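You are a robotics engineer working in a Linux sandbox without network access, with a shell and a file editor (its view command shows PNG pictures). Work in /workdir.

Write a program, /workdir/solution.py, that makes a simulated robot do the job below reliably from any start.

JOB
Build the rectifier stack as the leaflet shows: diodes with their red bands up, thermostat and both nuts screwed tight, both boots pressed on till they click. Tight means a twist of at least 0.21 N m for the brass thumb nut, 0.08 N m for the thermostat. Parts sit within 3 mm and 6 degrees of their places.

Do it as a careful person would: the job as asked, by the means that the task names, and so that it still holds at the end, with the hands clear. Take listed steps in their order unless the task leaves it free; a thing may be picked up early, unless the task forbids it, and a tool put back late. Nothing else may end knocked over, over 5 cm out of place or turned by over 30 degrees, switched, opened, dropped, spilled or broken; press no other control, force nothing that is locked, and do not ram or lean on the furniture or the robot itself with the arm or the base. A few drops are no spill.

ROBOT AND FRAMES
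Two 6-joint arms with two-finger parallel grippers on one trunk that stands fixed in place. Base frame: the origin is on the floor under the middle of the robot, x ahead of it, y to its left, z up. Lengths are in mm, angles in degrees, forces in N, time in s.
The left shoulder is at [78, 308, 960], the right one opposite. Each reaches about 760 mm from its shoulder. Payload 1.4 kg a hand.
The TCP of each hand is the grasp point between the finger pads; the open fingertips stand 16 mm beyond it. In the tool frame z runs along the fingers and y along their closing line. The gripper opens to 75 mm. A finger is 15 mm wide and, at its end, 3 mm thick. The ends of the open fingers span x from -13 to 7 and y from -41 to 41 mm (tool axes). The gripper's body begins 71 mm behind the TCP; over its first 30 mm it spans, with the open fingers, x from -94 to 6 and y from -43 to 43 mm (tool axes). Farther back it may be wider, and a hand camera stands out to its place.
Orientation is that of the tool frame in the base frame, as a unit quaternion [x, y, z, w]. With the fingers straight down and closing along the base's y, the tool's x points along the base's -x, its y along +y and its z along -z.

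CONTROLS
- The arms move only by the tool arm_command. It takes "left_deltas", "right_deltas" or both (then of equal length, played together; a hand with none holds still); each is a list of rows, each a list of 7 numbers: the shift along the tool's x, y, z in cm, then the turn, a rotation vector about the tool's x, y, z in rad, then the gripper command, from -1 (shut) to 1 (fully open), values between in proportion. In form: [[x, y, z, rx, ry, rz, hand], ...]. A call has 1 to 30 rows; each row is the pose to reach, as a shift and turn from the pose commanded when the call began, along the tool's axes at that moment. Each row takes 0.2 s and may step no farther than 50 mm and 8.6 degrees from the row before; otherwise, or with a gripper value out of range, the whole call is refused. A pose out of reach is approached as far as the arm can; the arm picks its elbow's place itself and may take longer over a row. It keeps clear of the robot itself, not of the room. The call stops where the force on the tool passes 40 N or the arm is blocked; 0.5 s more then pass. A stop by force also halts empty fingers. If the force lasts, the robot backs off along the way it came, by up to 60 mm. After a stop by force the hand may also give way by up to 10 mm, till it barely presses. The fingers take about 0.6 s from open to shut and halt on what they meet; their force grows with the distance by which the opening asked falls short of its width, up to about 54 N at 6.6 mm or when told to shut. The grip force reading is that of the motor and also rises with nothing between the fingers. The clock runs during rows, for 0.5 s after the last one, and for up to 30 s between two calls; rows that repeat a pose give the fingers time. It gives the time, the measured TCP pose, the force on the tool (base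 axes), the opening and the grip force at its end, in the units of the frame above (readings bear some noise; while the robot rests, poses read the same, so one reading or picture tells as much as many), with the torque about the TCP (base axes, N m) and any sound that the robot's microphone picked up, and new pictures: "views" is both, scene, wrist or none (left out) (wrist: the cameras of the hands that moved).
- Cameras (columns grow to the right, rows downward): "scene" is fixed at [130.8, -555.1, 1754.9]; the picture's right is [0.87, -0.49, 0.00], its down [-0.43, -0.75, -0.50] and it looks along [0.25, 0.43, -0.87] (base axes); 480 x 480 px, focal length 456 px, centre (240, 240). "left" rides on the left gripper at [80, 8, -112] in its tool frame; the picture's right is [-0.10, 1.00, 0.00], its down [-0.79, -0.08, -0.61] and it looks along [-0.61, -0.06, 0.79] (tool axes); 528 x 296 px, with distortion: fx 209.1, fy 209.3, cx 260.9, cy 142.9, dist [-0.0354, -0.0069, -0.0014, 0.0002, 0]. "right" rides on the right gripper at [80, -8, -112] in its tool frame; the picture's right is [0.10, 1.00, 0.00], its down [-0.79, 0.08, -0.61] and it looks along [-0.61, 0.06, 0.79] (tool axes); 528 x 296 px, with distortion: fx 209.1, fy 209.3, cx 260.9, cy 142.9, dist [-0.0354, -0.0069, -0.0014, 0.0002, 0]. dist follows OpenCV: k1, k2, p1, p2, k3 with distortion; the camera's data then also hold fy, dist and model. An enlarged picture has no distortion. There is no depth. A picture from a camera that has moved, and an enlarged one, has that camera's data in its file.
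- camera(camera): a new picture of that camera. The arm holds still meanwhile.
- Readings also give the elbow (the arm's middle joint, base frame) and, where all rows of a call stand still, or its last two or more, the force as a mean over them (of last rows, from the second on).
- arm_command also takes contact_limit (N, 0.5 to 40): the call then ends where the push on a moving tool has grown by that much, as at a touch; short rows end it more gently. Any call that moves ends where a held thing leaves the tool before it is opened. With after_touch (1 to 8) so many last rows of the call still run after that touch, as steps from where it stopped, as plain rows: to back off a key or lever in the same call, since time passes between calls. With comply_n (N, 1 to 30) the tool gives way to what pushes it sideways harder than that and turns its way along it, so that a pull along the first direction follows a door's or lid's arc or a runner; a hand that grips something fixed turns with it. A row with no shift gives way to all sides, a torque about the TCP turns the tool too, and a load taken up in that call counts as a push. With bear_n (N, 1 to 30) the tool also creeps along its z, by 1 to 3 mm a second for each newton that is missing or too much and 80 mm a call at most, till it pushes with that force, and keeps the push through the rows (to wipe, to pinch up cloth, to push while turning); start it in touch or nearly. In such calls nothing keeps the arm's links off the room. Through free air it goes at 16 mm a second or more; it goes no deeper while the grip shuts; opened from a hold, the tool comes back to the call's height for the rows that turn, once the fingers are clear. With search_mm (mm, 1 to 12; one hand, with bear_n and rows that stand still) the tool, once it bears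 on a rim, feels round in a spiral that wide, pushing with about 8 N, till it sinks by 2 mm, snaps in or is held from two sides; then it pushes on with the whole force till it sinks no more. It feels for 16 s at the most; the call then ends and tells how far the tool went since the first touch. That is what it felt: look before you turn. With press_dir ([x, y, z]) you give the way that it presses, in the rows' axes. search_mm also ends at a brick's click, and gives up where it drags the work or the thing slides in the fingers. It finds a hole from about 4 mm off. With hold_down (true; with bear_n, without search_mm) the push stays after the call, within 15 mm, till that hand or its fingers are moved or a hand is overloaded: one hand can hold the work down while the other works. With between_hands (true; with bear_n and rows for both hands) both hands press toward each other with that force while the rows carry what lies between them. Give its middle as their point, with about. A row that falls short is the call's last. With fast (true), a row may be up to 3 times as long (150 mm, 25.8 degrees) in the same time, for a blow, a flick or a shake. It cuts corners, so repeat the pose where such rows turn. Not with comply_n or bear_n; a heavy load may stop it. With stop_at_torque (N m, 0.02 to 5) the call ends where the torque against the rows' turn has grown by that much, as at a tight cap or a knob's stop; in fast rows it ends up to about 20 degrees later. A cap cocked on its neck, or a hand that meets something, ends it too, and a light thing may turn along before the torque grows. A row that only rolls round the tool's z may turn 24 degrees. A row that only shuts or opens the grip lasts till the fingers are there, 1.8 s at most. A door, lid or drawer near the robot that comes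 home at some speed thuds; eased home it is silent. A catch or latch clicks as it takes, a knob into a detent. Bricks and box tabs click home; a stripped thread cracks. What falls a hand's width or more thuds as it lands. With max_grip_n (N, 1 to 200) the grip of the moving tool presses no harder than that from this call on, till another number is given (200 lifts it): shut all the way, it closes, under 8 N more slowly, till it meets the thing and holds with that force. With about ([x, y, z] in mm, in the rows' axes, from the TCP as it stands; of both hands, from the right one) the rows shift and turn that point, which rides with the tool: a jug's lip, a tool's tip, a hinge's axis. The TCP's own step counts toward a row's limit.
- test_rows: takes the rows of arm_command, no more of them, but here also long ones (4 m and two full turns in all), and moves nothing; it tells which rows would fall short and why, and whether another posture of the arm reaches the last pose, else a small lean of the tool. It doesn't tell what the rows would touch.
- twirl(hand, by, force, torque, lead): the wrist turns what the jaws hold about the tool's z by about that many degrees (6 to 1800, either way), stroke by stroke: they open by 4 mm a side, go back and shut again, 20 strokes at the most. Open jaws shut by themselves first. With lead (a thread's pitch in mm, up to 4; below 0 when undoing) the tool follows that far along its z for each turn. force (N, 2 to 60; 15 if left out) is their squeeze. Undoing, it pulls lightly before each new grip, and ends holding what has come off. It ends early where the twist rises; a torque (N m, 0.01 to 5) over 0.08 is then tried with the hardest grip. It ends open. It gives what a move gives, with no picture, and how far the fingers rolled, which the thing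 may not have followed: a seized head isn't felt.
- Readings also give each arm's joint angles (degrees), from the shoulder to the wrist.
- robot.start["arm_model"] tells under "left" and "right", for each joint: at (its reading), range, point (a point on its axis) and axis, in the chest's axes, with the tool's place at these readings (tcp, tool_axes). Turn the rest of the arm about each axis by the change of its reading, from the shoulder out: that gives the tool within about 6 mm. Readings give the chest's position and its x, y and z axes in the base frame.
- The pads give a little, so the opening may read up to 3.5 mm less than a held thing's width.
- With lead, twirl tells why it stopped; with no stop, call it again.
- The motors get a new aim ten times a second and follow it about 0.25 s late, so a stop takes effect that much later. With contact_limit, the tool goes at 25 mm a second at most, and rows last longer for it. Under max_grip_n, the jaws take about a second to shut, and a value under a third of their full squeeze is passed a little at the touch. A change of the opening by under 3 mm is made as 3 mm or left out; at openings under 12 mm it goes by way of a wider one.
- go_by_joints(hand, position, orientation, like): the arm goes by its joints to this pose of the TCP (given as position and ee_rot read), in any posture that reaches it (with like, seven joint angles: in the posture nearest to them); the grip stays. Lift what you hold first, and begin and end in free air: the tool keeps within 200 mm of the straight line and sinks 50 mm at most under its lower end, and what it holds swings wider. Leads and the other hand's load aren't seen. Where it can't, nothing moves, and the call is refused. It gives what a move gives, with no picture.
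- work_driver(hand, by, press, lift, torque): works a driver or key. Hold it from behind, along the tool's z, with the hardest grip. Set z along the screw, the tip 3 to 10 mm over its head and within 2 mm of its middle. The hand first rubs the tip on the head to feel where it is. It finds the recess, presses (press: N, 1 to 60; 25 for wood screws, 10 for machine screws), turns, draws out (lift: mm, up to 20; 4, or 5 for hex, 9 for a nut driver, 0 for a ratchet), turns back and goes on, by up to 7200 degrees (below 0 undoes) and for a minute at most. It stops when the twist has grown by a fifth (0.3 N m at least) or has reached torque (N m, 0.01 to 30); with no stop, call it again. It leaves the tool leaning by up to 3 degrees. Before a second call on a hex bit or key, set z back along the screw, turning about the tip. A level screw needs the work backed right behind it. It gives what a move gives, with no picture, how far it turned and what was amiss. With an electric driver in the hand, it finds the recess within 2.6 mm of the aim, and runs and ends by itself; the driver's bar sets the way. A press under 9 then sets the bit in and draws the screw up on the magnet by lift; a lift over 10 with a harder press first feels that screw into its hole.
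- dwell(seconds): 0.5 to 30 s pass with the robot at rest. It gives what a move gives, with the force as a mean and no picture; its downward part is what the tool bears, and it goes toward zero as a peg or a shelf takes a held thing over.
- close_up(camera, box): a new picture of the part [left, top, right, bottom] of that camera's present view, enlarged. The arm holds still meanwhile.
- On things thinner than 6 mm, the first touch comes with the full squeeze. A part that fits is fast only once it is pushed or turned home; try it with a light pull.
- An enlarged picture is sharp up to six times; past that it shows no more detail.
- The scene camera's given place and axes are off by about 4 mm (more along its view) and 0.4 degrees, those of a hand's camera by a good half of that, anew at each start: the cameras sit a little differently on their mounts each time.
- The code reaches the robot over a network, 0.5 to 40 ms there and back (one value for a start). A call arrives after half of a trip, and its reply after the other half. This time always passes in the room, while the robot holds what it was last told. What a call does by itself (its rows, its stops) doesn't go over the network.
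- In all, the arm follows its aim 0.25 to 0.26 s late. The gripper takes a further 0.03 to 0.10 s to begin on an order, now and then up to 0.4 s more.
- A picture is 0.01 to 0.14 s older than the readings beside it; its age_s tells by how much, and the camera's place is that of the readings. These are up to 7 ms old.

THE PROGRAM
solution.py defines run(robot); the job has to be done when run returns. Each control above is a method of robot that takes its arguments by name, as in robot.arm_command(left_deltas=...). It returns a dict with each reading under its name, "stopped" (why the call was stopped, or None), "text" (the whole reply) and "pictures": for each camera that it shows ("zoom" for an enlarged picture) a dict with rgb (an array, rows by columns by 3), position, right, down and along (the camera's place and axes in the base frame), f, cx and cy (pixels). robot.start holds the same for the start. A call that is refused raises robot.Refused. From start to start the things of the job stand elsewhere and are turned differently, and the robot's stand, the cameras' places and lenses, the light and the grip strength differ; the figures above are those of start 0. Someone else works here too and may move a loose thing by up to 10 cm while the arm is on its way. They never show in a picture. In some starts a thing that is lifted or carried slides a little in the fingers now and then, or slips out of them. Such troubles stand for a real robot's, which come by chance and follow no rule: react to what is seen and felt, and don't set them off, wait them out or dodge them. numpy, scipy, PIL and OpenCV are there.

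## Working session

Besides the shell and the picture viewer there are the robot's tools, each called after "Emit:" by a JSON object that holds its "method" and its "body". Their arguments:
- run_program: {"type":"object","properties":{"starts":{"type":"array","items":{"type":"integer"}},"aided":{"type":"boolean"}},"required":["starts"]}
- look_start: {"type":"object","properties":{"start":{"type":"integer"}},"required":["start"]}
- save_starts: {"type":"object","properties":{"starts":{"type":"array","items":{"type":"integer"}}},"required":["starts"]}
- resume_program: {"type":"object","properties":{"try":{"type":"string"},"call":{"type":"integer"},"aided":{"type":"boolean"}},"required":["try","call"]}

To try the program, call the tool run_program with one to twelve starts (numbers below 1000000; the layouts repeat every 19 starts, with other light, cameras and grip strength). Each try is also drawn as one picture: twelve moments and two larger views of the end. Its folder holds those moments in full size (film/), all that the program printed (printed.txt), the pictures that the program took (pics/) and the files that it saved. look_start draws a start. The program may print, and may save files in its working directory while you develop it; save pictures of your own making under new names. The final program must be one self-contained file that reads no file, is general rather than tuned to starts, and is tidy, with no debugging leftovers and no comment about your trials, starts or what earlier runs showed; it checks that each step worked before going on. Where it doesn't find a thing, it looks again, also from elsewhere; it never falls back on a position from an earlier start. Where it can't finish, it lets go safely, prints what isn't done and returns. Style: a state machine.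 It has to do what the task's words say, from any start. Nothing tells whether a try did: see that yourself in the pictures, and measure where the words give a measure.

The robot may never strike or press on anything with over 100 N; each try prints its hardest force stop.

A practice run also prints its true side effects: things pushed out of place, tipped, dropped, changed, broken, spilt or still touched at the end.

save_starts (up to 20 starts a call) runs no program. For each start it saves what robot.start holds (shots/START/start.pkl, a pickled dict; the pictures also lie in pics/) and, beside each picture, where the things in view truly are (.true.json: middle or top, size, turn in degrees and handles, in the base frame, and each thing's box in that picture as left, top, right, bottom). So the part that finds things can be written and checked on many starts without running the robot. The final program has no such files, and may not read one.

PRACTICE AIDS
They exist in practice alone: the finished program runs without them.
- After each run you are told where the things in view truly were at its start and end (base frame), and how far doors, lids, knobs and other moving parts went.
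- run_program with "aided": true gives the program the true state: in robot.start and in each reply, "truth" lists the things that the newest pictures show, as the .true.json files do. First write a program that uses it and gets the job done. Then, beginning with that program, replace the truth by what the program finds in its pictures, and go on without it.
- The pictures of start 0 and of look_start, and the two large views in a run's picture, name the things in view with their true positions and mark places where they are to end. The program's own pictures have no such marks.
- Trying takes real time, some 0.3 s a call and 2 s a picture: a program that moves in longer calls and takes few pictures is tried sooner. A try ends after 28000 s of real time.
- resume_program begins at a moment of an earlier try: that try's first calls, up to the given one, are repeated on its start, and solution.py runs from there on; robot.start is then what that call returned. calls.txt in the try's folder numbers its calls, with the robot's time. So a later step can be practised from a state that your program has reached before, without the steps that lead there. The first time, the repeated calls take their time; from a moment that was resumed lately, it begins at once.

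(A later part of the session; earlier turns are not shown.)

```bash
cd /workdir/dev; cat find.py; cat calviews.py e5.py logp.py
```

```text
# ------------------------------------------------------------ finding parts


def ramp(x, a, b):
    return np.clip((x - a) / (b - a), 0, 1)


def colour_map(view, colour):
    """How well each pixel has the named colour, from 0 to 1."""
    if colour not in view.colours:
        if 'hsv' not in view.colours:
            view.colours['hsv'] = cv2.split(cv2.cvtColor(view.smooth * view.arm.balance / 255, cv2.COLOR_RGB2HSV))
        h, s, v = view.colours['hsv']

        def hue(middle, half, fade=5):
            return ramp(np.abs((h - middle + 180) % 360 - 180), half + fade, half)

        def white():
            size = int(view.f / 12) | 1
            low = v * (1 - s)
            return ramp(s, 0.34, 0.22) * ramp(cv2.morphologyEx(low, cv2.MORPH_TOPHAT, np.ones((size, size))), 0.07, 0.25)

        view.colours[colour] = {
            'green': lambda: hue(140, 25, 20) * ramp(s, 0.1, 0.25),
            'red': lambda: hue(1, 11) * ramp(s, 0.2, 0.36),
            'copper': lambda: np.maximum(hue(26, 9) * ramp(s, 0.4, 0.55), hue(42, 22) * ramp(v, 0.88, 0.96)),
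            'orange': lambda: hue(25, 10) * ramp(s, 0.55, 0.68),
            'brass': lambda: hue(50, 13) * ramp(s + ramp(v, 0.85, 1) * 0.25, 0.25, 0.4),
            'blue': lambda: hue(222, 15, 10) * ramp(s, 0.35, 0.48),
            'purple': lambda: hue(273, 18, 10) * ramp(s, 0.18, 0.32),
            'slate': lambda: hue(228, 25, 25) * ramp(s, 0.04, 0.12) * ramp(s, 0.55, 0.42),
            'grey': lambda: ramp(s, 0.24, 0.14) * ramp(v, 0.25, 0.38),
            'pale': lambda: ramp(s, 0.36, 0.22) * ramp(v, 0.15, 0.28),
            'black': lambda: ramp(v, 0.42, 0.28) * ramp(v * s, 0.12, 0.07),
            'mat': lambda: np.maximum(colour_map(view, 'green'), ramp(v, 0.62, 0.72) * ramp(s, 0.3, 0.2)),
            'white': white,
        }[colour]().astype(np.float32)
    return view.colours[colour]


class Chart:
    """A map of the table from above, made of some views."""

    def __init__(self, views, low, high, cell, others=()):
        self.views, self.low, self.cell = views, np.asarray(low, float), cell
        self.size = tuple(int(n) for n in np.ceil((np.asarray(high) - self.low) / cell))
        self.layers = {}
        coarse = (self.size[0] // 3 + 1, self.size[1] // 3 + 1)
        xs, ys = ((np.arange(n) + 0.5) * full / n * cell for n, full in zip(coarse, self.size))
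        pts = np.stack([*np.meshgrid(xs + low[0], ys + low[1]), np.full(coarse[::-1], TABLE_Z + 12)], -1).reshape(-1, 3)
        self.weights = []
        for view in views:
            ray = pts - view.eye
            distance = np.linalg.norm(ray, axis=1)
            weight = (-ray[:, 2] / distance) ** 3 * (min(view.f, 400) / distance) ** 2
            for shape, T in others:
                weight[shape.hides(apply(inv(T), view.eye), apply(inv(T), pts), 3.0)] = 0
            self.weights.append(cv2.resize(weight.reshape(coarse[::-1]).astype(np.float32), self.size))

    def warp(self, view, image, z):
        K = np.array([[view.f, 0, view.centre[0]], [0, view.f, view.centre[1]], [0, 0, 1]])
        H = K @ view.T[:3, :3].T @ np.c_[(self.cell, 0, 0), (0, self.cell, 0), np.r_[self.low, TABLE_Z + z] - view.eye]
        front = H[2, 0] * np.arange(self.size[0]) + H[2, 1] * np.arange(self.size[1])[:, None] + H[2, 2] > 30
        return cv2.warpPerspective(image, H, self.size, flags=cv2.INTER_LINEAR | cv2.WARP_INVERSE_MAP) * front

    def layer(self, colour, z):
        """The share of the views that show the colour at that height; None gives their total weight."""
        key = (colour, 4 * round(z / 4))
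        if key not in self.layers:
            total = np.zeros(self.size[::-1], np.float32)
            for view, weight in zip(self.views, self.weights):
                clear = (~view.blocked).astype(np.float32)
                total += weight * self.warp(view, clear * colour_map(view, colour) if colour else clear, key[1])
            self.layers[key] = total if colour is None else total / (self.layer(None, z) + 1e-3)
        return self.layers[key]

    def share(self, colour, marks):
        """For each cell, the mean of the colour over the marks laid out from that cell."""
        pad = int(np.abs(marks[:, :2]).max() / self.cell) + 2
        total, padded = 0, {}
        for x, y, z in marks:
            if z not in padded:
                padded[z] = np.pad(self.layer(colour, z), pad)
            i, j = pad + round(y / self.cell), pad + round(x / self.cell)
            total = total + padded[z][i:i + self.size[1], j:j + self.size[0]]
        return total / len(marks)

    def candidates(self, look, count):
        """Where on the table the look matches best: (score, pose of the look's frame)."""
        best, best_turn = np.zeros(self.size[::-1], np.float32), np.zeros(self.size[::-1])
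        for turn in np.arange(look.turns) * 2 * np.pi / look.turns:
            R = rot_z(turn).T
            score = look_score(look, lambda colour, marks: self.share(colour, marks @ R))
            best_turn[score > best] = turn
            best = np.maximum(best, score)
        best = cv2.GaussianBlur(best, (0, 0), 0.8)
        span = int(0.8 * np.linalg.norm(look.halo[:, :2], axis=1).min() / self.cell)
        tops = np.argwhere((best >= cv2.dilate(best, np.ones((2 * span + 1,) * 2))) & (best > 0.1))
        tops = tops[np.argsort(-best[tops[:, 0], tops[:, 1]])[:count]]
        return [(best[i, j], pose(rot_z(best_turn[i, j]), np.r_[self.low + self.cell * np.array([j, i]), TABLE_Z]))
                for i, j in tops]


def look_score(look, share):
    """A look's match from 0 to 1, given a measure of each colour over marks."""
    core = sum(np.sqrt(share(colour, marks) + 1e-4) for colour, marks in look.marks) / len(look.marks)
    return core ** 2 * (1 - share(look.marks[0][0], look.halo)) * (0.5 + 0.5 * share('green', look.halo))


class Thing:
    """One part and where it is taken to be."""

    def __init__(self, kind, T, quality=0.0):
        self.kind, self.T, self.quality = kind, T, quality
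        self.built = False

    @property
    def lying(self):
        return self.T[2, 2] < 0.7

    @property
    def middle(self):
        return apply(self.T, [0, 0, self.kind.height / 2])

    @property
    def look(self):
        return min(self.kind.looks, key=lambda look: abs(look.rest[2, 2] - self.T[2, 2]))

    @property
    def corners(self):
        return apply(self.T, np.vstack(self.kind.shape.hulls()))

    def beside(self, pts):
        """How far points are from the part as seen from above."""
        if self.kind.radius:
            size = np.hypot(self.kind.radius, self.kind.height / 2) if self.lying else self.kind.radius
            return np.linalg.norm(pts[..., :2] - self.middle[:2], axis=-1) - size
        local = apply(inv(self.T), pts * (1, 1, 0) + self.T[2, 3] * UP)
        return self.kind.shape.distance(local * (1, 1, 0) + 2 * UP)

    def clearance(self, pts):
        return self.kind.shape.distance(apply(inv(self.T), pts))


def settled(kind, T):
    """The same pose with a round part's spin taken out."""
    if kind.radius is None:
        return T
    axis = T[:3, 2]
    x = np.array([1.0, 0, 0]) if abs(axis[2]) > 0.7 else -UP
    x = unit(x - axis * (x @ axis))
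    return pose(np.c_[x, np.cross(axis, x), axis], T[:3, 3])


def colour_score(views, look, T, others=()):
    """How well the views show the look's colours on a part at pose T."""
    frame = T @ inv(look.rest)

    def share(colour, marks):
        pts, values = apply(frame, marks), [0.4]
        for view in views:
            ok = view.shows(pts) & ~hidden(view, pts, others)
            values += list(view.sample(view.project(pts)[0], colour_map(view, colour))[ok])
        return np.average(values, weights=[0.5] + [1] * (len(values) - 1))

    return look_score(look, share)


def best_views(views, pts, others, count):
    """The views that show the points largest and from above."""
    def worth(view):
        ray = pts.mean(0) - view.eye
        seen = (view.shows(pts) & ~hidden(view, pts, others)).mean()
        return seen ** 2 * view.f / np.linalg.norm(ray) * np.sqrt(max(-unit(ray)[2], 0))

    ranked = sorted(((worth(view), k) for k, view in enumerate(views)), reverse=True)
    return [views[k] for w, k in ranked[:count] if w > 0.3 * ranked[0][0]]


def fit_thing(views, kind, look, frame, others, shift=5.0, turns=(0,)):
    """Fit a part that rests near `frame` in the look's way, from each of the turns about the vertical."""
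    pts = apply(frame, np.vstack([look.halo * (0.7, 0.7, 1)] + [marks for _, marks in look.marks]))
    views = best_views(views, pts, others, 4)
    if not views:
        return None
    pivot = apply(frame @ look.rest, [0, 0, kind.height / 2])
    spin = 15 if look.rest[2, 2] < 0.5 else 4
    sigma = [shift, shift, look.lift + 1, look.tilt, look.tilt, spin]
    reach = int(np.clip(1.6 * shift * views[0].f / np.linalg.norm(pivot - views[0].eye), 4, 60))
    fits = [locate(views, kind.shape, frame @ pose(rot_z(np.radians(turn))) @ look.rest, sigma, pivot, others, reach, tries=2)
            for turn in turns]
    fit = max(fits, key=lambda f: f.merit)
    T = settled(kind, fit.T)
    return Thing(kind, T, np.sqrt(max(fit.merit, 0) * colour_score(views, look, T, others)))


def overlaps(thing, others):
    inner = thing.middle + np.r_[circle(0.5 * (thing.kind.radius or 20), 0, 4), [[0, 0, 0]]]
    for other in others:
        pts = np.c_[inner[:, :2], np.full(len(inner), other.middle[2])]
        reach = 2 if thing.kind.radius and other.kind.radius else 0.6 * max(other.kind.height, 12)
        if (other.clearance(pts) < reach).mean() > 0.5:
            return True
    return False


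def find_things(views, wanted, known, low, high):
    """Find the wanted parts ({kind: how many}) between two corners of the table, beside the known ones."""
    found, charts = [], {}
    tall = [(thing.kind.shape, thing.T) for thing in known if thing.kind is BASE]
    for long_parts in (True, False):
        options = []
        for kind, count in wanted.items():
            if count == 0 or (kind.radius is None) != long_parts:
                continue
            if long_parts not in charts:
                charts[long_parts] = Chart(views, low, high, 4 if long_parts else 2.5, tall)
            for look in kind.looks:
                tried = 0
                for score, frame in charts[long_parts].candidates(look, 12):
                    if score < 0.2 or tried > count + 1 or overlaps(Thing(kind, frame @ look.rest), known + found):
                        continue
                    tried += 1
                    turns = (0, 60, 120, 180, 240, 300) if look.rest[2, 2] < 0.5 else (0,)
                    options.append(fit_thing(views, kind, look, frame, tall, turns=turns))
        for thing in sorted(filter(None, options), key=lambda thing: -thing.quality):
            have = sum(other.kind is thing.kind for other in found)
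            if thing.quality > 0.42 and have < wanted[thing.kind] and not overlaps(thing, known + found):
                found.append(thing)
    return found


def base_view_poses(arm, base, rng):
    """Tool poses, well above everything, from which the camera sees most of the base's top."""
    top = apply(base, [0, 0, PLATE_Z])
    marks = apply(base, [(x, y, PLATE_Z) for x in np.linspace(-120, 120, 7) for y in (-70, -25, 25, 70)])
    bearing = np.arctan2(*(top - arm_base(arm.hand))[1::-1])
    found = []
    for _ in range(2500):
        R = tool_rot(bearing + rng.uniform(-1.9, 1.9), rng.uniform(-0.45, 0.9), rng.uniform(-0.5, 0.5))
        ray = R @ arm.model.mount[:3, :3] @ unit([rng.uniform(-0.45, 0.45), rng.uniform(-0.42, -0.2), 1])
        distance = rng.uniform(230, 480)
        T = pose(R, top - distance * ray - R @ arm.model.mount[:3, 3])
        x, y, z = T[:3, 3]
        if z < 895 or ray[2] > -0.5 or not 230 < x < 600 or y * arm.side < -160 or arm.model.slack(T) < 8:
            continue
        if apply(T, arm.model.mount[:3, 3])[2] < 950:
            continue
        c = apply(inv(T @ arm.model.mount), marks)
        u, v = c[:, 0] / c[:, 2], c[:, 1] / c[:, 2]
        seen = (np.abs(u) < 1.0) & (v > -0.6) & (v < 0.25) & (np.abs(u) > 0.6 * (v + 0.2))
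        if seen.mean() > 0.85:
            blur = distance / 300 / -ray[2]
            found.append((T, np.diag((blur * np.r_[[0.4] * 3, np.radians([0.15] * 3)]) ** 2)))
        if len(found) == 90:
            break
    return found

def run(robot):
    robot=Logged(robot)
    try:
        arms={h:Arm(robot,h) for h in SIDE}
        t0=time.process_time()
        for a in arms.values():
            a.opening=0; a.swing(polar_pose(a.hand,72,260,1000))
        sink=[t for t in robot.start['truth'] if t['name']=='lower heat sink'][0]
        cal=Calibration({h:a.model for h,a in arms.items()},pose(rot_z(np.radians(sink['yaw'])),(*sink['centre'][:2],730)))
        shape=base_shape(); rng=np.random.default_rng(1)
        for h,a in arms.items():
            robot.tag='near'
            for az in (50,20,-10,-40):
                a.swing(polar_pose(h,az,250,1000)); a.picture(grow=4)
            robot.tag='cal'; out=[]
            C=base_view_poses(a,cal.base,rng)
            for k in range(9):
                if not C: break
                i=int(np.argmax([cal.gain(h,T,n) for T,n in C])); T,_=C.pop(i)
                st=a.swing(T)
                if st: print(st)
                sg=cal.doubt(h,a.read())
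                pts=apply(cal.base,[(x,y,z) for x in (-120,120) for y in (-70,70) for z in (0,45)]+[(-97,0,110),(97,0,110)])
                v=a.picture(pts,margin=10+2*sg[:3].max(),grow=4)
                reach=int(np.clip(2.5*min(sg[:3].max(),25)*v.f/np.linalg.norm(v.eye-cal.top()),6,80))
                f=locate([v],shape,cal.base,np.minimum(2*sg,[40]*3+[8]*3),cal.top(),reach=reach,turns=(0,) if sg[5]<1 else (-6,-3,0,3,6))
                e=np.linalg.norm(apply(f.T,[0,0,45])-cal.top())
                out.append('%.2f/%.1f'%(f.share,e))
                if f.share>.6: cal.add(h,v,f)
            print(h,len(C),*out)
            robot.tag='far'
            for az in (-44,-22,0,22,44):
                a.swing(polar_pose(h,az,425,960,7)); a.picture(grow=4)
            robot.tag='finger'
            a.swing(polar_pose(h,0,300,940,-10))
            for g in (20,70):
                a.grip(g); a.picture(apply(a.tool,[(6,-45,16),(6,45,16),(6,0,-15)]))
            a.opening=0; a.swing(polar_pose(h,72,260,1000))
        robot.note('cal',({h:a.model.x for h,a in arms.items()},cal.base,cal.sightings))
        print('cpu',round(time.process_time()-t0))
    finally: robot.save()

import pickle, time
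class Logged:
    def __init__(s,r): s._r=r; s.start=r.start; s.Refused=r.Refused; s.log=[('start',{},r.start,'')]; s.tag=''
    def __getattr__(s,n):
        f=getattr(s._r,n)
        def g(**k):
            r=f(**k); s.log.append((n,k,r,s.tag)); return r
        return g
    def note(s,what,x): s.log.append(('note',what,x,s.tag))
    def save(s): pickle.dump(s.log,open('log.pkl','wb'))
```

```bash
cd /workdir/dev; cat plan.py
```

```text
# ------------------------------------------------------------------ grasps

HOVER = 38.0
PAD_END = np.array([[6.5, 0, 16], [-5.5, 0, 16]])


class Grip:
    """A family of grasps of one width: tool poses in the part's frame, and their costs."""

    def __init__(self, width, room, poses, costs=0.0, carries=True, sink=0.0):
        self.width, self.opening, self.carries = width, min(width + 2 * room, FULL_GAP), carries
        self.poses = np.array(poses)
        self.costs = np.broadcast_to(costs, len(self.poses))
        self.sink = sink


def round_grip(radius, z, depth):
    """Across a round part at height z, from all round in a plane through its axis."""
    turns = [tool_rot(0, a) for a in np.radians(np.arange(-180, 180, 5))]
    return Grip(2 * radius, 7, [pose(R, (0, 0, z) - R @ (0.5, 0, depth)) for R in turns])


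def pinch(x, y, floor, heading, lean):
    """The pose with the lowest corner of the fingertips over a point and at the height `floor`."""
    R = tool_rot(np.radians(heading), np.radians(lean))
    contact = R @ (0.5 + 4.5 * np.clip(lean / 25, -1, 1), 0, 16)
    return pose(R, (x - contact[0], y - contact[1], floor - (PAD_END @ R.T)[:, 2].min()))


def flat_grip(radius, floor):
    return spread_grip(2 * radius, 6, [(0, 0, 0, 0)], floor, range(-20, 60, 5), 0.5 * (floor > 0))


def spread_grip(width, room, places, floor, leans, cost, carries=True):
    """Pinches at (x, y, heading, cost) with each of the leans."""
    poses = [pinch(x, y, floor, heading, lean) for x, y, heading, _ in places for lean in leans]
    return Grip(width, room, poses, np.repeat([cost + place[3] for place in places], len(leans)), carries, max(-floor, 0))


def strip_grips(width, middle, free, headings, floors):
    """Across a long part: near its middle to carry it, farther out only to drag it."""
    near = [(middle + dx, 0, h, (1.5 * dx / free) ** 2) for dx in np.linspace(-free, free, 5) for h in headings]
    far = [(x, 0, h, 0) for x in (-104, -85, -55, -30, 30, 55, 85, 104) for h in headings]
    return [spread_grip(width, 7, near, floor, range(-20, 55, 5), cost) for floor, cost in floors] + [
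        spread_grip(width, 7, far, floors[0][0], range(0, 55, 5), 1, False)]


def bar_grips(x):
    tab = [(x, y, h, -y / 20) for y in (-38, -55) for h in (90, -90)]
    return strip_grips(50, 0.15 * x, 14, (0, 180), ((0.2, 3), (-3, 1), (-6, 0))) + [
        spread_grip(30, 6, tab, floor, range(0, 55, 5), cost) for floor, cost in ((0.2, 8), (-6, 5))]


GRIPS = {
    LOWER_BAR: bar_grips(-TAB_X),
    UPPER_BAR: bar_grips(TAB_X),
    LOCATOR: strip_grips(54, 0, 40, (0,), ((0.6, 1), (-4, 0))) + [
        spread_grip(11, 9, [(s * DIODE_PITCH / 2, 0, 90, 0) for s in (-1, 1)], floor, range(20, 65, 5), cost)
        for floor, cost in ((0.6, 5), (-4, 4))],
    COOLER: strip_grips(54, 0, 16, (0,), ((2, 0),)) + [
        spread_grip(32, 2.2, [(0, y, 90, -y / 10) for y in (0, -8)], 24, range(20, 70, 5), 4),
        spread_grip(32, 2.2, [(x, -20, 90, 0) for x in (-40, 0, 40)], 25, range(20, 70, 5), 4, False)],
    DIODE: [round_grip(21, 14.5, 12)],
    SLEEVE: [round_grip(7, 27, 13)],
    COLLAR: [flat_grip(14, 1.5)],
    WASHER: [flat_grip(12, 0.2), flat_grip(12, -3)],
    NUT: [round_grip(14.4, 9.5, 12)],
    THERMOSTAT: [round_grip(11, 14.6, 12)],
    BLUE_BOOT: [round_grip(9.5, 12, 11)],
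    RED_BOOT: [round_grip(9.5, 12, 11)],
}


def spins(kind):
    """The turns about a part's own axis that leave it the same."""
    count = 24 if kind.radius else 2 if kind in (LOCATOR, COOLER) else 1
    return np.array([pose(rot_z(2 * np.pi * k / count)) for k in range(count)])


# ---------------------------------------------------------------- the table

MAP_LOW, MAP_HIGH, MAP_CELL = np.array([140.0, -860.0]), np.array([900.0, 860.0]), 4.0
ON_RESTS = (LOWER_BAR, UPPER_BAR, LOCATOR, WASHER)
PLATFORM = Shape().block(-400, 140, -457, 457, 0, 888)


class Scene:
    """The known parts, and a map of how far each place is from anything else on the mat."""

    def __init__(self):
        self.things, self.open_mat = [], None

    def of(self, kind):
        return [thing for thing in self.things if thing.kind is kind]

    @property
    def base(self):
        return self.of(BASE)[0]

    def others(self, *skip):
        return [(thing.kind.shape, thing.T) for thing in self.things if thing not in skip]

    def map_mat(self, views):
        masks = [view.blocked for view in views]
        for view in views:
            cover = view.blocked.astype(np.uint8)
            for thing in self.things:
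                for hull in thing.kind.shape.hulls():
                    px, depth = view.project(apply(thing.T, hull))
                    if depth.min() > 30:
                        outline = cv2.convexHull(np.clip(px, -4000, 4000).round().astype(np.int32))
                        cv2.fillConvexPoly(cover, outline, 1)
                        cv2.polylines(cover, [outline], True, 1, int(10 * view.f / depth.mean()) + 1)
            view.blocked = cover > 0
        chart = Chart(views, MAP_LOW, MAP_HIGH, MAP_CELL)
        seen = chart.layer(None, 8) > 0.004
        taken = seen & (chart.layer('mat', 8) < 0.3)
        for view, mask in zip(views, masks):
            view.blocked = mask
        cells = np.stack(np.meshgrid(*(MAP_LOW[k] + MAP_CELL * np.arange(chart.size[k]) for k in (0, 1)), 0), -1)[:, :, 0]
        for thing in self.things:
            if thing.kind in ON_RESTS and not thing.built:
                taken |= ~seen & (thing.beside(cells) < 8)
        taken[[0, -1]], taken[:, [0, -1]] = True, True
        self.open_mat = MAP_CELL * cv2.distanceTransform((~taken).astype(np.uint8), cv2.DIST_L2, 5)

    def mat_room(self, pts):
        j, i = np.moveaxis(np.round((pts[..., :2] - MAP_LOW) / MAP_CELL).astype(int), -1, 0)
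        return self.open_mat[np.clip(i, 0, len(self.open_mat) - 1), np.clip(j, 0, self.open_mat.shape[1] - 1)]

    def clearance(self, pts, radii, skip, far=12.0):
        """How far balls are from the table, the robot's platform and the parts, up to `far`."""
        radii = np.broadcast_to(radii, pts.shape[:-1])
        room = np.minimum(pts[..., 2] - radii - TABLE_Z, far)
        near = pts[..., 0] - radii < 140 + far
        room[near] = np.minimum(room[near], PLATFORM.distance(pts[near]) - radii[near])
        for things, top in (([self.base], STUD_TOP), ([t for t in self.things if t.kind is not BASE], None)):
            things = [thing for thing in things if thing not in skip]
            top = TABLE_Z + top if top else max([thing.corners[:, 2].max() for thing in things], default=0)
            low = pts[..., 2] - radii < top + far
            p, r, least = pts[low], radii[low], room[low]
            for thing in things:
                corners = thing.corners
                a, b = corners.min(0) - far, corners.max(0) + far
                near = np.flatnonzero((p[:, 0] + r > a[0]) & (p[:, 0] - r < b[0]) & (p[:, 1] + r > a[1]) & (p[:, 1] - r < b[1]))
                least[near] = np.minimum(least[near], thing.clearance(p[near]) - r[near])
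            room[low] = least
        return room

    def floor_room(self, pts, skip):
        """How far places on the table are from the parts and from anything else."""
        room = self.mat_room(pts)
        for thing in self.things:
            if thing not in skip and not thing.built:
                room = np.minimum(room, thing.beside(pts))
        return room

    def hand_cost(self, arm, tools, opening, skip, lift=HOVER):
        """What speaks against the hand being at each of the tool poses; infinite where it can't be."""
        cost = np.full(tools.shape[:-2], np.inf)
        ok = (tools[..., 2, 2] < -0.35) & (np.abs(tools[..., 2, 1]) < 0.4)
        spare = np.minimum(arm.model.slack(tools[ok]), arm.model.slack(shifted(tools[ok], lift * UP)))
        ok[ok] = spare > 1
        T, spare = tools[ok], spare[spare > 1]
        balls = hand_balls(arm.hand, opening)
        tips = balls[:, 2] > 0
        rooms = np.zeros((len(T), 3))
        for k in range(0, len(T), 3000):
            pts = apply_all(T[k:k + 3000], balls[:, :3])
            room = self.clearance(pts, balls[:, 3], skip)
            low = np.where(pts[:, tips, 2] < TABLE_Z + 14, self.mat_room(pts[:, tips]), 12)
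            rooms[k:k + 3000] = np.c_[room[:, tips].min(1), room[:, ~tips].min(1), low.min(1)]
            rooms[k:k + 3000, 2] = np.minimum(rooms[k:k + 3000, 2] + 2, self.clearance(pts[:, tips] + 5 * UP, balls[tips, 3], skip).min(1))
        lean = np.degrees(np.arccos(-T[:, 2, 2]))
        cost[ok] = np.where((rooms[:, 0] > -0.6) & (rooms[:, 1] > 2.5), 0, np.inf) + (lean / 28) ** 2 + 10 * T[:, 2, 1] ** 2 \
            + 3 * ramp(spare, 16, 0) ** 2 + 0.3 * ramp(spare, 50, 0) + 3 * ramp(rooms[:, 1], 10, 2) ** 2 + 4 * ramp(rooms[:, 2], 5, 0)
        return cost

    def route(self, arm, tool, load=None):
        """Commands that go up, across and down to a pose, clear of everything."""
        balls = hand_balls(arm.hand, max(arm.gap, arm.opening))
        if load:
            outline = np.r_[footprint(load.kind), np.vstack(load.kind.shape.hulls())]
            balls = np.r_[balls, np.c_[apply(arm.hold, outline), np.zeros(len(outline))]]
        way = arm.arc(tool, int(np.clip(max(np.divide(apart(arm.aim, tool), (15, 6))), 4, 40)))
        rises = np.arange(0, 200, 10.0)
        pts = apply_all(way, balls[:, :3])[:, None] + rises[:, None, None] * UP
        room = self.clearance(pts, balls[:, 3], [load], 20.0).min(2)
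        if room[:, 0].min() > min(room[0, 0], room[-1, 0], 18) - 1 > 5 and apart(way[0], tool)[0] < 120:
            return arm.rows(way, 20)
        blocked = (room < 18) | ((pts[..., 2] - balls[:, 3]).min(2) < TABLE_Z + 45)
        rise = np.where(blocked, rises + 10, 0).max(1)
        rise = np.max([rise[np.clip(np.arange(len(way)) + k, 0, len(way) - 1)] - 4 * abs(k) for k in range(-8, 9)], 0)

        def lifted(T, height):
            T = shifted(T, height * UP)
            inward = unit((arm_base(arm.hand) - T[:3, 3]) * (1, 1, 0))
            options = np.array([shifted(T, d * inward) for d in range(0, 150, 5)])
            return options[np.argmax(arm.model.slack(options) > 0.5)]

        up, down = ([lifted(way[k], h) for h in np.linspace(0, rise[k], 6)] for k in (0, -1))
        across = [lifted(T, h) for T, h in zip(way, rise)]
        return arm.rows(up, 18) + arm.rows(across, 25 if load else 38) + arm.rows([across[-1]] + down[:0:-1] + [tool], 16)


# -------------------------------------------------------------- planning


class Move:
    """One grasp and carry: with which arm and grip, from which tool pose, and where the part goes."""

    def __init__(self, arm, grip, tool, target, purpose, cost):
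        self.arm, self.grip, self.tool, self.target, self.purpose, self.cost = arm, grip, tool, target, purpose, cost


def footprint(kind):
    """Points that cover a part as seen from above."""
    if kind.radius:
        return np.vstack(kind.shape.hulls())
    return np.vstack([grid(np.arange(b[0], b[3] + 1, (b[3] - b[0]) / np.ceil((b[3] - b[0]) / 12)),
                           np.linspace(b[1], b[4], int((b[4] - b[1]) / 12) + 2), 0) for b in kind.shape.boxes])


def postures(kind):
    """The ways in which a part is put down on the table, about the origin."""
    if kind.radius is None:
        return [pose(rot_z(a)) for a in np.arange(24 // len(spins(kind))) * np.pi / 12]
    lying = [look.rest for look in kind.looks if look.rest[2, 2] < 0.5]
    return [np.eye(4)] + [pose(rot_z(a)) @ rest for rest in lying for a in np.arange(8) * np.pi / 4]


def relay_poses(scene, thing, keep_clear=()):
    """Free places, well spread, where the part can be put down for a new grasp, and their costs."""
    kind = thing.kind
    step = 20 if kind.radius else 25
    spots = grid(np.arange(230, 640, step), np.arange(-560, 561, step), TABLE_Z)
    room = scene.floor_room(spots, [thing])
    for other in keep_clear:
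        room = np.minimum(room, other.beside(spots))
    poses, costs = [], []
    if kind.radius:
        chosen = []
        for k in np.argsort(-np.minimum(room, 70), kind='stable'):
            if room[k] > kind.radius + 22 and all(np.linalg.norm(spots[k] - spots[j]) > 75 for j in chosen):
                chosen.append(k)
        for k in chosen:
            poses += [shifted(T, spots[k]) for T in postures(kind)]
            costs += [ramp(room[k] - kind.radius, 50, 20)] * len(postures(kind))
        return poses, costs
    spots = spots[room > 36]
    for T in postures(kind):
        fit = scene.floor_room(apply(T, footprint(kind)) + spots[:, None], [thing]).min(1)
        chosen = []
        for k in np.argsort(-fit):
            if fit[k] > 10 and all(np.linalg.norm(spots[k] - spots[j]) > 70 for j in chosen):
                chosen.append(k)
        poses += [shifted(T, spots[k]) for k in chosen]
        costs += [1.5 * ramp(fit[k], 30, 10) for k in chosen]
    return poses, costs


def drag_poses(scene, thing):
    """Where a long part gets to when it is slid straight over free table."""
    pts = apply(thing.T, footprint(thing.kind))
    poses = []
    for a in np.radians(np.arange(90, 271, 15)):
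        for distance in range(10, 130, 10):
            shift = distance * np.array([np.cos(a), np.sin(a), 0])
            fresh = thing.beside(pts + shift) > 14
            if (scene.floor_room(pts + shift, [thing])[fresh] < 4).any():
                break
            if distance % 20 == 0:
                poses.append(shifted(thing.T, shift))
    return poses


def fits_part(arm, kind, grip):
    """Which of the grasps keep the hand, but for its fingers' ends, off the part itself."""
    balls = hand_balls(arm.hand, grip.opening)
    if grip.width < 54 and kind in (LOCATOR, COOLER):
        balls = balls[balls[:, 2] < -30]
    return (kind.shape.distance(apply_all(grip.poses, balls[:, :3])) - balls[:, 3]).min(1) > 1.5


def plan_move(scene, arms, thing, goal, lift=HOVER, keep_clear=(), banned=()):
    """The first move of the cheapest way to bring a part to the goal pose, or with no goal out of the way."""
    kind = thing.kind
    options = [(arm, grip) for arm in arms for grip in GRIPS[kind]]
    owner = [(arm, grip, G) for arm, grip in options for G in grip.poses]
    extra = np.concatenate([np.where(fits_part(arm, kind, grip), grip.costs, np.inf) for arm, grip in options])
    aslant = np.array([kind.radius is None and grip.width < 50 for _, grip, _ in owner])
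    carries = np.array([grip.carries for _, grip, _ in owner])

    def costs(poses, rise=HOVER, putting=True):
        """Cost by pose, grasp and spin. Fingers that stand beyond the part's underside let go that much higher."""
        frames = (np.array(poses)[:, None] @ spins(kind))[:, None]
        return np.concatenate([scene.hand_cost(arm, shifted(frames @ grip.poses[:, None], putting * grip.sink * UP),
                                               grip.opening, [thing], rise) for arm, grip in options], 1)

    picks = costs([thing.T], putting=False)[0] + extra[:, None]
    for g, s in np.argwhere(np.isfinite(picks)):
        tool = thing.T @ spins(kind)[s] @ owner[g][2]
        picks[g, s] += 4 * sum(d < 12 and a < 14 for d, a in (apart(tool, T) for T in banned))
    pick = picks.min(1)

    def move(g, target, purpose, cost):
        arm, grip, G = owner[g]
        return Move(arm, grip, thing.T @ spins(kind)[picks[g].argmin()] @ G, target, purpose, cost)

    best = None
    if not np.isfinite(pick).any():
        return best
    if goal is not None:
        finish = np.where(carries, costs([goal], lift)[0].min(1) + np.where(aslant, 20, 0), np.inf)
        g = (pick + finish).argmin()
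        if np.isfinite(pick[g] + finish[g]):
            best = move(g, goal, 'build', pick[g] + finish[g])
            if best.cost < 8:
                return best
    poses, prices = relay_poses(scene, thing, keep_clear)
    relays = len(poses)
    if kind.radius is None:
        poses += drag_poses(scene, thing)
    if not poses:
        return best
    table = costs(poses).min(2)
    regrasp = np.where([grip.sink > 0 for _, grip, _ in owner], np.inf, extra)
    prices = np.r_[prices, np.ones(len(poses) - relays)] + 4
    onward = np.zeros(len(poses))
    if goal is not None:
        rest = finish
        for _ in range(3):
            onward = (table + regrasp + rest).min(1)
            rest = np.minimum(finish, np.where(carries, (table + (prices + onward)[:, None])[:relays].min(0, initial=np.inf), np.inf))
    reach = np.min([np.linalg.norm(np.array(poses)[:, :2, 3] - arm_base(arm.hand)[:2], axis=1) for arm in arms], 0)
    onward[relays:] = np.minimum(onward, reach / 5)[relays:]
    total = pick + table + (prices + onward)[:, None]
    total[:relays, ~carries] = np.inf
    p, g = np.unravel_index(total.argmin(), total.shape)
    if np.isfinite(total[p, g]) and (best is None or total[p, g] < best.cost):
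        best = move(g, poses[p], 'relay' if p < relays else 'drag', total[p, g])
    return best


# ------------------------------------------------------------------ the job


def seat(x=0.0, y=0.0, z=0.0):
    return pose(None, (x, y, PLATE_Z + z))


def on_studs(kind, z):
    return [(kind, seat(side * STUD_X, 0, z)) for side in (-1, 1)]


STEPS = ([(THERMOSTAT, seat(0, PIN_Y))] + on_studs(SLEEVE, 0) + [(LOWER_BAR, seat()), (LOCATOR, seat(z=4))]
         + [(DIODE, seat(k * DIODE_PITCH, 0, 4)) for k in (0, -1, 1)] + [(UPPER_BAR, seat(z=24)), (COOLER, seat(z=28))]
         + on_studs(COLLAR, 38) + on_studs(WASHER, 46) + on_studs(NUT, 49)
         + [(BLUE_BOOT, seat(-TAB_X, POST_Y, 4)), (RED_BOOT, seat(TAB_X, POST_Y, 28))])


def entry_rise(kind, place):
    """How far above its place a part first meets what it goes over or into."""
    if kind is THERMOSTAT:
        return 8.0
    if kind is DIODE:
        return 6.0
    if kind in (BLUE_BOOT, RED_BOOT):
        return POST_TOP - 4
    return STUD_TOP - place[2, 3]
```

```bash
cd /workdir/dev; cat xlib.py x3.py x5.py t_plan.py mkstate.py mkscene.py t_find.py data.py fake.py rl.py lg.py
```

```text
import pickle, time
KINDS={k.name:k for k in LOOSE_KINDS+(BASE,)}
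def setup(robot,s):
    st=pickle.load(open('/workdir/dev/states.pkl','rb'))[s]
    robot.start=dict(robot.start); robot.start['pictures']=st['lens']
    arms={h:Arm(robot,h) for h in SIDE}
    for h,a in arms.items():
        a.model.x=st['x'][h]; a.model.fingers=st['fingers'][h]@pose(None,(-.9,0,2.3)); a.balance=st['balance'][h]
    things=[Thing(KINDS[n],T) for n,T in st['things']]
    sc=Scene(); sc.things=things; sc.open_mat=st['mat']
    return arms,sc

def pick_of(sc,kind,near=None):
    c=[t for t in sc.of(kind) if not t.built]
    return c[0] if near is None else min(c,key=lambda t:np.linalg.norm(t.T[:2,3]-near))
def P(*x):
    print(*[np.round(v,1).tolist() if isinstance(v,(np.ndarray,list,float,np.floating)) else v for v in x])
def extra(a):
    t=a.reply['text']; t=t[t.index('chest axes'):]; return t[t.index(']]')+2:].replace('\n','|')[:170]
def say(a,tag):
    r=a.reply; P(tag,'tip',apply(a.tool,[0,0,16]),'F',a.force,'gap',a.gap,extra(a)[:90])
DBG=[]
def dbg(v,items):
    k=2; im=cv2.resize(v.rgb,None,fx=k,fy=k,interpolation=cv2.INTER_CUBIC)
    b=cv2.resize(v.blocked.astype('u1'),None,fx=k,fy=k,interpolation=cv2.INTER_NEAREST)
    cv2.drawContours(im,cv2.findContours(b,cv2.RETR_LIST,cv2.CHAIN_APPROX_NONE)[0],-1,(90,90,255),1)
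    for i,(sh,T,oth) in enumerate(items):
        for u,w in (visible_edges(v,sh,T,oth)[1]+.5)*k-.5: cv2.circle(im,(int(u*16),int(w*16)),14,[(255,255,0),(0,255,255),(255,0,255)][i%3],-1,cv2.LINE_AA,4)
    DBG.append(1); cv2.imwrite('dbg%02d.png'%len(DBG),im[...,::-1])
def relook(a,t,sc,sig=(3,3,1.5,1,1,3)):
    v=a.picture(t.corners,margin=14); oth=sc.others(t)
    f=locate([v],t.kind.shape,t.T,sig,t.middle,oth,reach=20)
    P('look',t.kind.name,round(f.share,2),apply(f.T,[0,0,t.kind.height/2])-t.middle); t.T=settled(t.kind,f.T); dbg(v,[(t.kind.shape,t.T,oth)]); return f
def go(a,sc,T,load=None):
    st=a.run(sc.route(a,T,load)); a.resync()
    if st: print('ROUTE',st[:80])
def grab(sc,m,t,force=30):
    a=m.arm; a.opening=m.grip.opening; old=t.T.copy()
    go(a,sc,shifted(m.tool,UP*HOVER)); relook(a,t,sc,(3,3,1.5,1,1,3) if t.kind.radius else (3,3,2,2,2,2))
    T=shifted(m.tool,t.middle-apply(old,[0,0,t.kind.height/2])) if t.kind.radius and not t.lying else t.T@inv(old)@m.tool
    a.line(shifted(T,UP*4),step=10); a.nudge(shifted(T,UP*4),.7,1); a.line(shifted(a.aim,-UP*4),step=4); P('err',a.tool[:3,3]-T[:3,3],'F',a.force)
    a.grip(0,max_grip_n=force); a.hold=inv(a.tool)@t.T; g=a.gap
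    a.line(shifted(a.aim,UP*30),step=8); P('gap',g,a.gap,'F',a.force,extra(a)); t.T=a.tool@a.hold
def inhand(a,t,views):
    tool=views[0].T@a.model.fingers; t.T=tool@a.hold
    f=locate(views,t.kind.shape,t.T,(1.5,1.5,1.5,2,2,2),tool[:3,3],(),reach=12)
    H=inv(tool)@f.T; P('inhand',round(f.share,2),H[:3,3]-a.hold[:3,3],'turn',np.degrees(rotvec(H[:3,:3]@a.hold[:3,:3].T))); a.hold=H; t.T=f.T
def aim_at(a,t,sc,focus):
    base=sc.base
    vw=a.picture(); vz=a.picture(np.r_[Thing(t.kind,a.tool@a.hold).corners,apply(base.T,focus)],margin=6)
    inhand(a,t,[vz]); oth=sc.others(base)
    f=locate([vw,vz],BASE.shape,base.T,(2,2,2,.4,.4,.6),apply(base.T,focus[0]),oth,reach=8)
    P('base',round(f.share,2),apply(f.T,focus[0])-apply(base.T,focus[0]))
    dbg(vw,[(BASE.shape,f.T,oth)]); dbg(vz,[(BASE.shape,f.T,oth),(t.kind.shape,t.T,())])
    return f.T
def best_spin(a,sc,t,goal,opening,rise):
    C=goal@spins(t.kind); c=sc.hand_cost(a,C@inv(a.hold),opening,[t],rise); return spins(t.kind)[c.argmin()],c.min()
def park(a,sc): a.opening=0; go(a,sc,polar_pose(a.hand,72,260,1000))
def fetch(sc,arms,t,place,force=30,only=None):
    """bring t over its place, 3 mm above the entry; gives arm, final tool pose, grip"""
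    rise=entry_rise(t.kind,place); last=None
    while True:
        m=plan_move(sc,[arms[only]] if only else list(arms.values()),t,sc.base.T@place,rise+14); a=m.arm
        P('==',t.kind.name,m.purpose,a.hand,'lean',np.degrees(np.arccos(-m.tool[2,2])),'w',m.grip.width,'cost',m.cost)
        for b in arms.values():
            if b is not a and b.tool[2,3]<990: park(b,sc)
        grab(sc,m,t,force)
        S,c=best_spin(a,sc,t,m.target,m.grip.opening,rise+14 if m.purpose=='build' else HOVER)
        if m.purpose=='build': break
        T=m.target@S@inv(a.hold); go(a,sc,shifted(T,UP*25),t)
        v=a.picture(Thing(t.kind,a.tool@a.hold).corners,margin=6); inhand(a,t,[v]); dbg(v,[(t.kind.shape,t.T,())])
        T=m.target@S@inv(a.hold); T=shifted(T,UP*m.grip.sink); a.line(shifted(T,UP*5),step=10); a.line(shifted(T,-UP*1),step=2,contact_limit=5); P('put',a.tool[:3,3]-T[:3,3],a.force)
        t.T=settled(t.kind,m.target); a.grip(m.grip.opening); a.line(shifted(a.aim,UP*HOVER),step=10); relook(a,t,sc)
    go(a,sc,shifted(m.target@S@inv(a.hold),UP*(rise+12)),t)
    top=place[:3,3]+UP*rise; B=aim_at(a,t,sc,np.array([top,top-UP*min(rise,25)]))
    T=B@place@S@inv(a.hold); a.line(shifted(T,UP*(rise+3)),step=5); a.nudge(shifted(T,UP*(rise+3))); P('err',a.tool[:3,3]-T[:3,3]-UP*(rise+3))
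    return a,T,m.grip,rise
def lower(a,T,d,lim=5,step=4):
    a.line(shifted(a.aim,-UP*(a.tool[2,3]-T[2,3]-d)),step=step,contact_limit=lim); P('down',a.tool[:3,3]-T[:3,3],'F',a.force,extra(a)[:24])
def leave(a,t,sc,place,grip,rise):
    a.grip(grip.width+8); t.T=sc.base.T@place; t.built=True
    a.line(shifted(a.aim,UP*max(rise,25)),step=10); a.resync(); relook(a,t,sc,(1.5,1.5,3,1,1,1))
def checkpoint(robot,sc,arms,name):
    pickle.dump(dict(things=[(t.kind.name,t.T,t.built) for t in sc.things],arms={h:(a.commanded,a.opening,getattr(a,'hold',None)) for h,a in arms.items()}),open('/workdir/dev/ck_%s.pkl'%name,'wb'))
    print('checkpoint',name,len([e for e in robot.log[1:] if e[0]!='note']))
def restore(sc,arms,name):
    d=pickle.load(open('/workdir/dev/ck_%s.pkl'%name,'rb')); sc.things=[]
    for n,T,b in d['things']: sc.things.append(Thing(KINDS[n],T)); sc.things[-1].built=b
    for h,a in arms.items(): a.commanded,a.opening,a.hold=d['arms'][h]
def down_dir(a): return [float(v) for v in -a.commanded[2,:3]]
def bear(a,n,rows=2,**k):
    st=a.play([a.commanded]*rows if isinstance(rows,int) else rows,bear_n=n,press_dir=down_dir(a),**k); a.commanded=a.read(); return st

def run(robot):
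    robot=Logged(robot)
    try:
        arms,sc=setup(robot,2)
        for k in (1,2,3,4,5,6,7,8,9):
            kind,place=STEPS[k]; t=pick_of(sc,kind,apply(sc.base.T,place[:3,3])[:2])
            a,T,grip,rise=fetch(sc,arms,t,place,30 if kind.radius else 200)
            d=0 if kind is UPPER_BAR else grip.sink
            lower(a,T,d,6)
            if a.tool[2,3]-T[2,3]-d>3:
                a.play([a.commanded]*2,bear_n=4,search_mm=4,press_dir=[float(v) for v in -a.commanded[2,:3]]); a.commanded=a.read(); print('SEARCH',extra(a)); lower(a,T,d,6)
            leave(a,t,sc,place,grip,rise); checkpoint(robot,sc,arms,'a%d'%k)
    finally: robot.save()

def run(robot):
    robot=Logged(robot)
    try:
        arms,sc=setup(robot,2); restore(sc,arms,'a8'); park(arms['right'],sc); a=arms['left']; t=pick_of(sc,COOLER); a.opening=0
        s=1 if t.T[0,1]>0 else -1
        for x in (0,3,6):
            T=t.T@pinch(x,-16*s,36,90*s,50); go(a,sc,shifted(T,UP*8)); bear(a,4); P('top',x,a.tool[:3,3]-T[:3,3],a.force); a.line(shifted(T,UP*10)); a.resync()
        for n in (6,14):
            T=t.T@pinch(0,-12*s,36,90*s,50); go(a,sc,shifted(T,UP*5)); bear(a,n)
            bear(a,n,a.rows([a.aim,shifted(a.aim,(-25,0,0))],5)); P('drag',n,a.tool[:3,3]-T[:3,3],a.force,extra(a))
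            a.line(shifted(a.aim,UP*40)); a.resync()
            v=a.picture(); f=max((locate([v],t.kind.shape,shifted(t.T,(-d,0,0)),(8,4,2,1,1,5),t.middle,reach=20,turns=(-5,0,5)) for d in (0,12,25)),key=lambda f:f.share); P('moved',f.share,f.T[:3,3]-t.T[:3,3]); t.T=f.T
        checkpoint(robot,sc,arms,'b')
    finally: robot.save()
from data import *
import time
load('kin','fit','parts','hand','arm','find','plan')
S=pickle.load(open('states.pkl','rb')); K={k.name:k for k in LOOSE_KINDS+(BASE,)}
def world(s):
    sc=Scene(); sc.things=[Thing(K[n],T) for n,T in S[s]['things']]; sc.open_mat=S[s]['mat']; arms=[]
    for h in SIDE:
        a=Dummy(); a.hand=h; a.side=SIDE[h]; a.model=ArmModel(h); a.model.x=S[s]['x'][h]; a.model.fingers=S[s]['fingers'][h]@pose(None,(-.9,0,2.3)); arms.append(a)
    return sc,arms
def lean(T): return np.degrees(np.arccos(-T[2,2]))*np.sign(-T[2,0])
def dry(sc,arms):
    out=[]
    for kind,place in STEPS:
        c=[t for t in sc.of(kind) if not t.built]
        if not c: out.append(kind.name+':missing'); continue
        goal=sc.base.T@place; t=min(c,key=lambda t:np.linalg.norm(t.T[:2,3]-goal[:2,3])); o=''
        for k in range(6):
            m=plan_move(sc,arms,t,goal,entry_rise(kind,place)+14)
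            if m is None: o+='FAIL(r%d)'%min(np.linalg.norm(t.middle[:2]-arm_base(h)[:2]) for h in SIDE); break
            o+='%s%s%d%s '%(m.purpose[0],m.arm.hand[0].upper(),lean(m.tool),'' if m.grip.width in(54,2*kind.shape.drums[0][2] if kind.radius else 0) else 'w%d'%m.grip.width); t.T=settled(kind,m.target)
            if m.purpose=='build': break
        if o.count(' ')>1 or 'FAIL' in o or m.cost>6: out.append('%s:%s'%(''.join(w[:3] for w in kind.name.split()),o.strip()))
        t.T=goal; t.built=True
    return out
if __name__=='__main__':
  for s in map(int,sys.argv[1:]):
    sc,arms=world(s); t0=time.process_time(); print(s,' | '.join(dry(sc,arms)),'%.0fs'%(time.process_time()-t0),flush=True)
from data import *
load('kin','fit','parts','hand','arm','find')
CL=pickle.load(open('worlds.pkl','rb')); out={}
for s in range(19):
    L=getlog(s); arms,base,V=views(globals(),L); balance(globals(),arms,base,V); F={}
    for h,a in arms.items():
        vs=[v for v in V if v.tag=='finger' and v.arm is a]
        for v in vs: v.T=camera_mount(h); v.blocked[:]=False
        f=locate(vs,{v:finger_shape(v.gap) for v in vs},np.eye(4),[3,3,3,.2,.2,.2],np.array([6,0,10.]),reach=24)
        F[h]=inv(camera_mount(h))@f.T
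    out[s]=dict(x={h:a.model.x for h,a in arms.items()},fingers=F,balance={h:a.balance for h,a in arms.items()},things=CL[s][3],
        lens={h:{k:v for k,v in L[0][2]['pictures'][h].items()} for h in arms},calls=len([e for e in L[1:] if e[0]!='note']),run=runs()[s].split('/')[-1])
    print(s,out[s]['run'],out[s]['calls'],end='; ')
pickle.dump(out,open('states.pkl','wb'))
from data import *
load('kin','fit','parts','hand','arm','find','plan')
S=pickle.load(open('states.pkl','rb')); K={k.name:k for k in LOOSE_KINDS+(BASE,)}; ims=[]
for s in range(19):
    arms,base,V=views(globals(),getlog(s)); balance(globals(),arms,base,V)
    sc=Scene(); sc.things=[Thing(K[n],T) for n,T in S[s]['things']]
    sc.map_mat([v for v in V if v.tag in('near','far')]); S[s]['mat']=sc.open_mat
    pts=np.stack(list(np.meshgrid(MAP_LOW[0]+4*np.arange(sc.open_mat.shape[1]),MAP_LOW[1]+4*np.arange(sc.open_mat.shape[0])))+[0*sc.open_mat],-1)
    im=np.dstack([np.clip(sc.open_mat*8,0,90)+100*(sc.open_mat>0)]*3).astype('u1'); im[(sc.floor_room(pts,[])<=0)&(sc.open_mat>0)]=(255,80,0)
    ims.append(np.ascontiguousarray(im.transpose(1,0,2)[::-1,::-1]))
pickle.dump(S,open('states.pkl','wb')); sheet(ims,4,labels=range(19))
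from data import *
import time
load('kin','fit','parts','hand','arm','find')
A=pickle.load(open('truths.pkl','rb')); out={}; W={}; CL={}
for s in range(19):
    arms,base,V=views(globals(),getlog(s)); balance(globals(),arms,base,V)
    sk=[t for t in A[s] if t['name']=='lower heat sink'][0]
    G=base@inv(pose(rot_z(np.radians(sk['yaw'])),(*sk['centre'][:2],730)))
    V=[v for v in V if v.tag in('near','far')]; t0=time.process_time()
    F=find_things(V,{k:k.count for k in LOOSE_KINDS},[Thing(BASE,base)],(140,-860),(900,860))
    W[s]=[(t.kind.name,inv(G)@t.T) for t in F]+[(BASE.name,inv(G)@base)]
    ch=Chart(V,(100,-860),(900,860),4); CL[s]=(ch.layer('green',0),ch.layer('green',12),ch.layer(None,0),[(t.kind.name,t.T) for t in F]+[(BASE.name,base)],{h:a.model.x for h,a in arms.items()})
    for k in LOOSE_KINDS:
        f=[t for t in F if t.kind is k]
        rest=[]
        out.setdefault(k.name,[]).append((min(t.quality for t in f) if len(f)==k.count else 0,max(rest+[0])))
pickle.dump(W,open('layouts.pkl','wb')); pickle.dump(CL,open('worlds.pkl','wb'))
for n,r in out.items():
    r=np.array(r); print(n[:10].ljust(10),'worst',np.sort(r[:,0])[:3],'best false',np.sort(r[:,1])[-2:],'least lead',(r[:,0]-r[:,1]).min().round(2))
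from dv import *
def runs(): return {int(p.split('start')[-1]):p for p in sorted(glob.glob('/workdir/runs/0[01][019]_start*')) if p.split('/')[-1][:3] in('009','010','011')}
def getlog(s): return pickle.load(open(runs()[s]+'/log.pkl','rb'))
def truths(L):
    T=[]
    for e in L:
        if e[0]=='note': continue
        for t in e[2].get('truth',[]) or []:
            if not any(u['name']==t['name'] and np.linalg.norm(np.subtract(u['centre'],t['centre']))<6 for u in T): T.append(t)
    return T
class Dummy: pass
def views(g,L,tags=None,grow=4):
    r=Dummy(); r.start=L[0][2]; arms={h:g['Arm'](r,h) for h in g['SIDE']}
    note=[e for e in L if e[0]=='note'][-1][2]
    for h in arms: arms[h].model.x=note[0][h]
    out=[]
    for e in L[1:]:
        if e[0]=='arm_command':
            for a in arms.values(): a.reply=e[2]
        if e[0]=='close_up' and (tags is None or e[3] in tags):
            a=arms[e[1]['camera']]; v=a.view_of(e[2]['pictures']['zoom'],grow); v.tag=e[3]; v.gap=a.gap; out.append(v)
    return arms,note[1],out
def balance(g,arms,base,V):
    for a in arms.values():
        c=[]
        for v in V:
            P=g['apply'](base,g['grid']((-60,-20,20,60),(-25,15,55),45))
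            if v.arm is a: c+=list(v.sample(v.project(P)[0])[v.shows(P)])
        c=np.array(c); c=c[c.max(1)<240]; c=np.median(c/c.mean(1,keepdims=True),0); a.balance=(1/c).astype('f4')
NAMES={'lower bus bar':'lower bar','upper bus bar':'upper bar','diode locator':'locator','disc diode':'diode','stud sleeve':'sleeve','insulating collar':'collar','thrust washer':'washer','blue terminal boot':'blue boot','red terminal boot':'red boot','brass thumb nut':'nut'}
# kinematic stand-in: checks rows and limits, returns blank pictures
import pickle,numpy as np
class Fake:
    class Refused(Exception): pass
    def __init__(s,g,start,truth=None):
        s.g=g; s.start=dict(pickle.load(open(f'/workdir/shots/{start}/start.pkl','rb')))
        import json; d=json.load(open(f'/workdir/shots/{start}/pics/000_scene.true.json')); s.start['truth']=d if isinstance(d,list) else d['things']
        s.st=dict(s.start); s.n=0
        s.T={h:g['pose'](g['Rotation'].from_quat(s.st[h+'_ee_rot']).as_matrix(),s.st[h+'_position']) for h in g['SIDE']}
    def arm_command(s,**k):
        g=s.g; s.n+=1
        for h in g['SIDE']:
            if h+'_deltas' not in k: continue
            rows=k[h+'_deltas']; assert len(rows)<=30; last=s.T[h]
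            for r in rows:
                T=s.T[h]@g['pose'](g['rot'](r[3:6]),np.array(r[:3])*10); d,a=g['apart'](last,T); assert d<50 and a<8.6,(d,a); last=T
                if g['slack'](h,T)<0 or T[2,3]<860: print('limit',h,T[:3,3].round(),g['slack'](h,T))
            s.T[h]=T; s.st[h+'_position']=T[:3,3].tolist(); s.st[h+'_ee_rot']=g['Rotation'].from_matrix(T[:3,:3]).as_quat().tolist(); s.st[h+'_finger_gap']=(r[6]+1)*37.5
        return dict(s.st)
    def close_up(s,camera,box):
        C=s.T[camera]@s.g['camera_mount'](camera); k=528/(box[2]-box[0]); s.n+=1
        return dict(pictures=dict(zoom=dict(rgb=np.zeros((296,528,3),'u1'),position=C[:3,3],right=C[:3,0],down=C[:3,1],along=C[:3,2],f=209*k,cx=(260.9-box[0])*k,cy=(142.9-box[1])*k)))
from data import *
load('kin','fit','parts','hand','arm','find','plan')
S=pickle.load(open('states.pkl','rb')); K={k.name:k for k in LOOSE_KINDS+(BASE,)}
def runviews(run,s):
    L=pickle.load(open(glob.glob('/workdir/runs/%s*/log.pkl'%run)[0],'rb')); L=[e for e in L if e[0]!='note']
    r=Dummy(); r.start=dict(L[0][2]); r.start['pictures']=S[s]['lens']; arms={h:Arm(r,h) for h in SIDE}; V={}
    for h,a in arms.items(): a.model.x=S[s]['x'][h]; a.model.fingers=S[s]['fingers'][h]@pose(None,(-.9,0,2.3)); a.balance=S[s]['balance'][h]
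    for i,e in enumerate(L):
        if e[0]=='close_up': V[i]=arms[e[1]['camera']].view_of(e[2]['pictures']['zoom']); V[i].tag=e[3]
        else:
            for a in arms.values(): a.reply=e[2]
    sc=Scene(); sc.things=[Thing(K[n],T) for n,T in S[s]['things']]; sc.open_mat=S[s]['mat']
    return V,sc,arms
def show(v,items,k=2): return draw(v,[visible_edges(v,sh,T)[1] for sh,T in items],k)
import pickle,sys,glob,numpy as np
L=pickle.load(open(glob.glob('/workdir/runs/%s*/log.pkl'%sys.argv[1])[0],'rb')); L=[e for e in L if e[0]!='note']
for i in range(int(sys.argv[2]),min(int(sys.argv[3])+1,len(L))):
    n,k,r,tag=L[i]
    if n=='close_up': print(i,n,k['camera']); continue
    h=k.get('hand') or ('left' if 'left_deltas' in k else 'right'); t=r['text']; t=t[t.index('chest axes'):]; t=t[t.index(']]')+2:].replace('\n','|')[:110]
    print(i,h[0],len(k.get(h+'_deltas',[])),np.round(k.get(h+'_deltas',[[0]*7])[-1],2).tolist()[:3],r[h+'_position'],r[h+'_joint angles'],'F',r[h+'_force'],r[h+'_finger_gap'],t)
```

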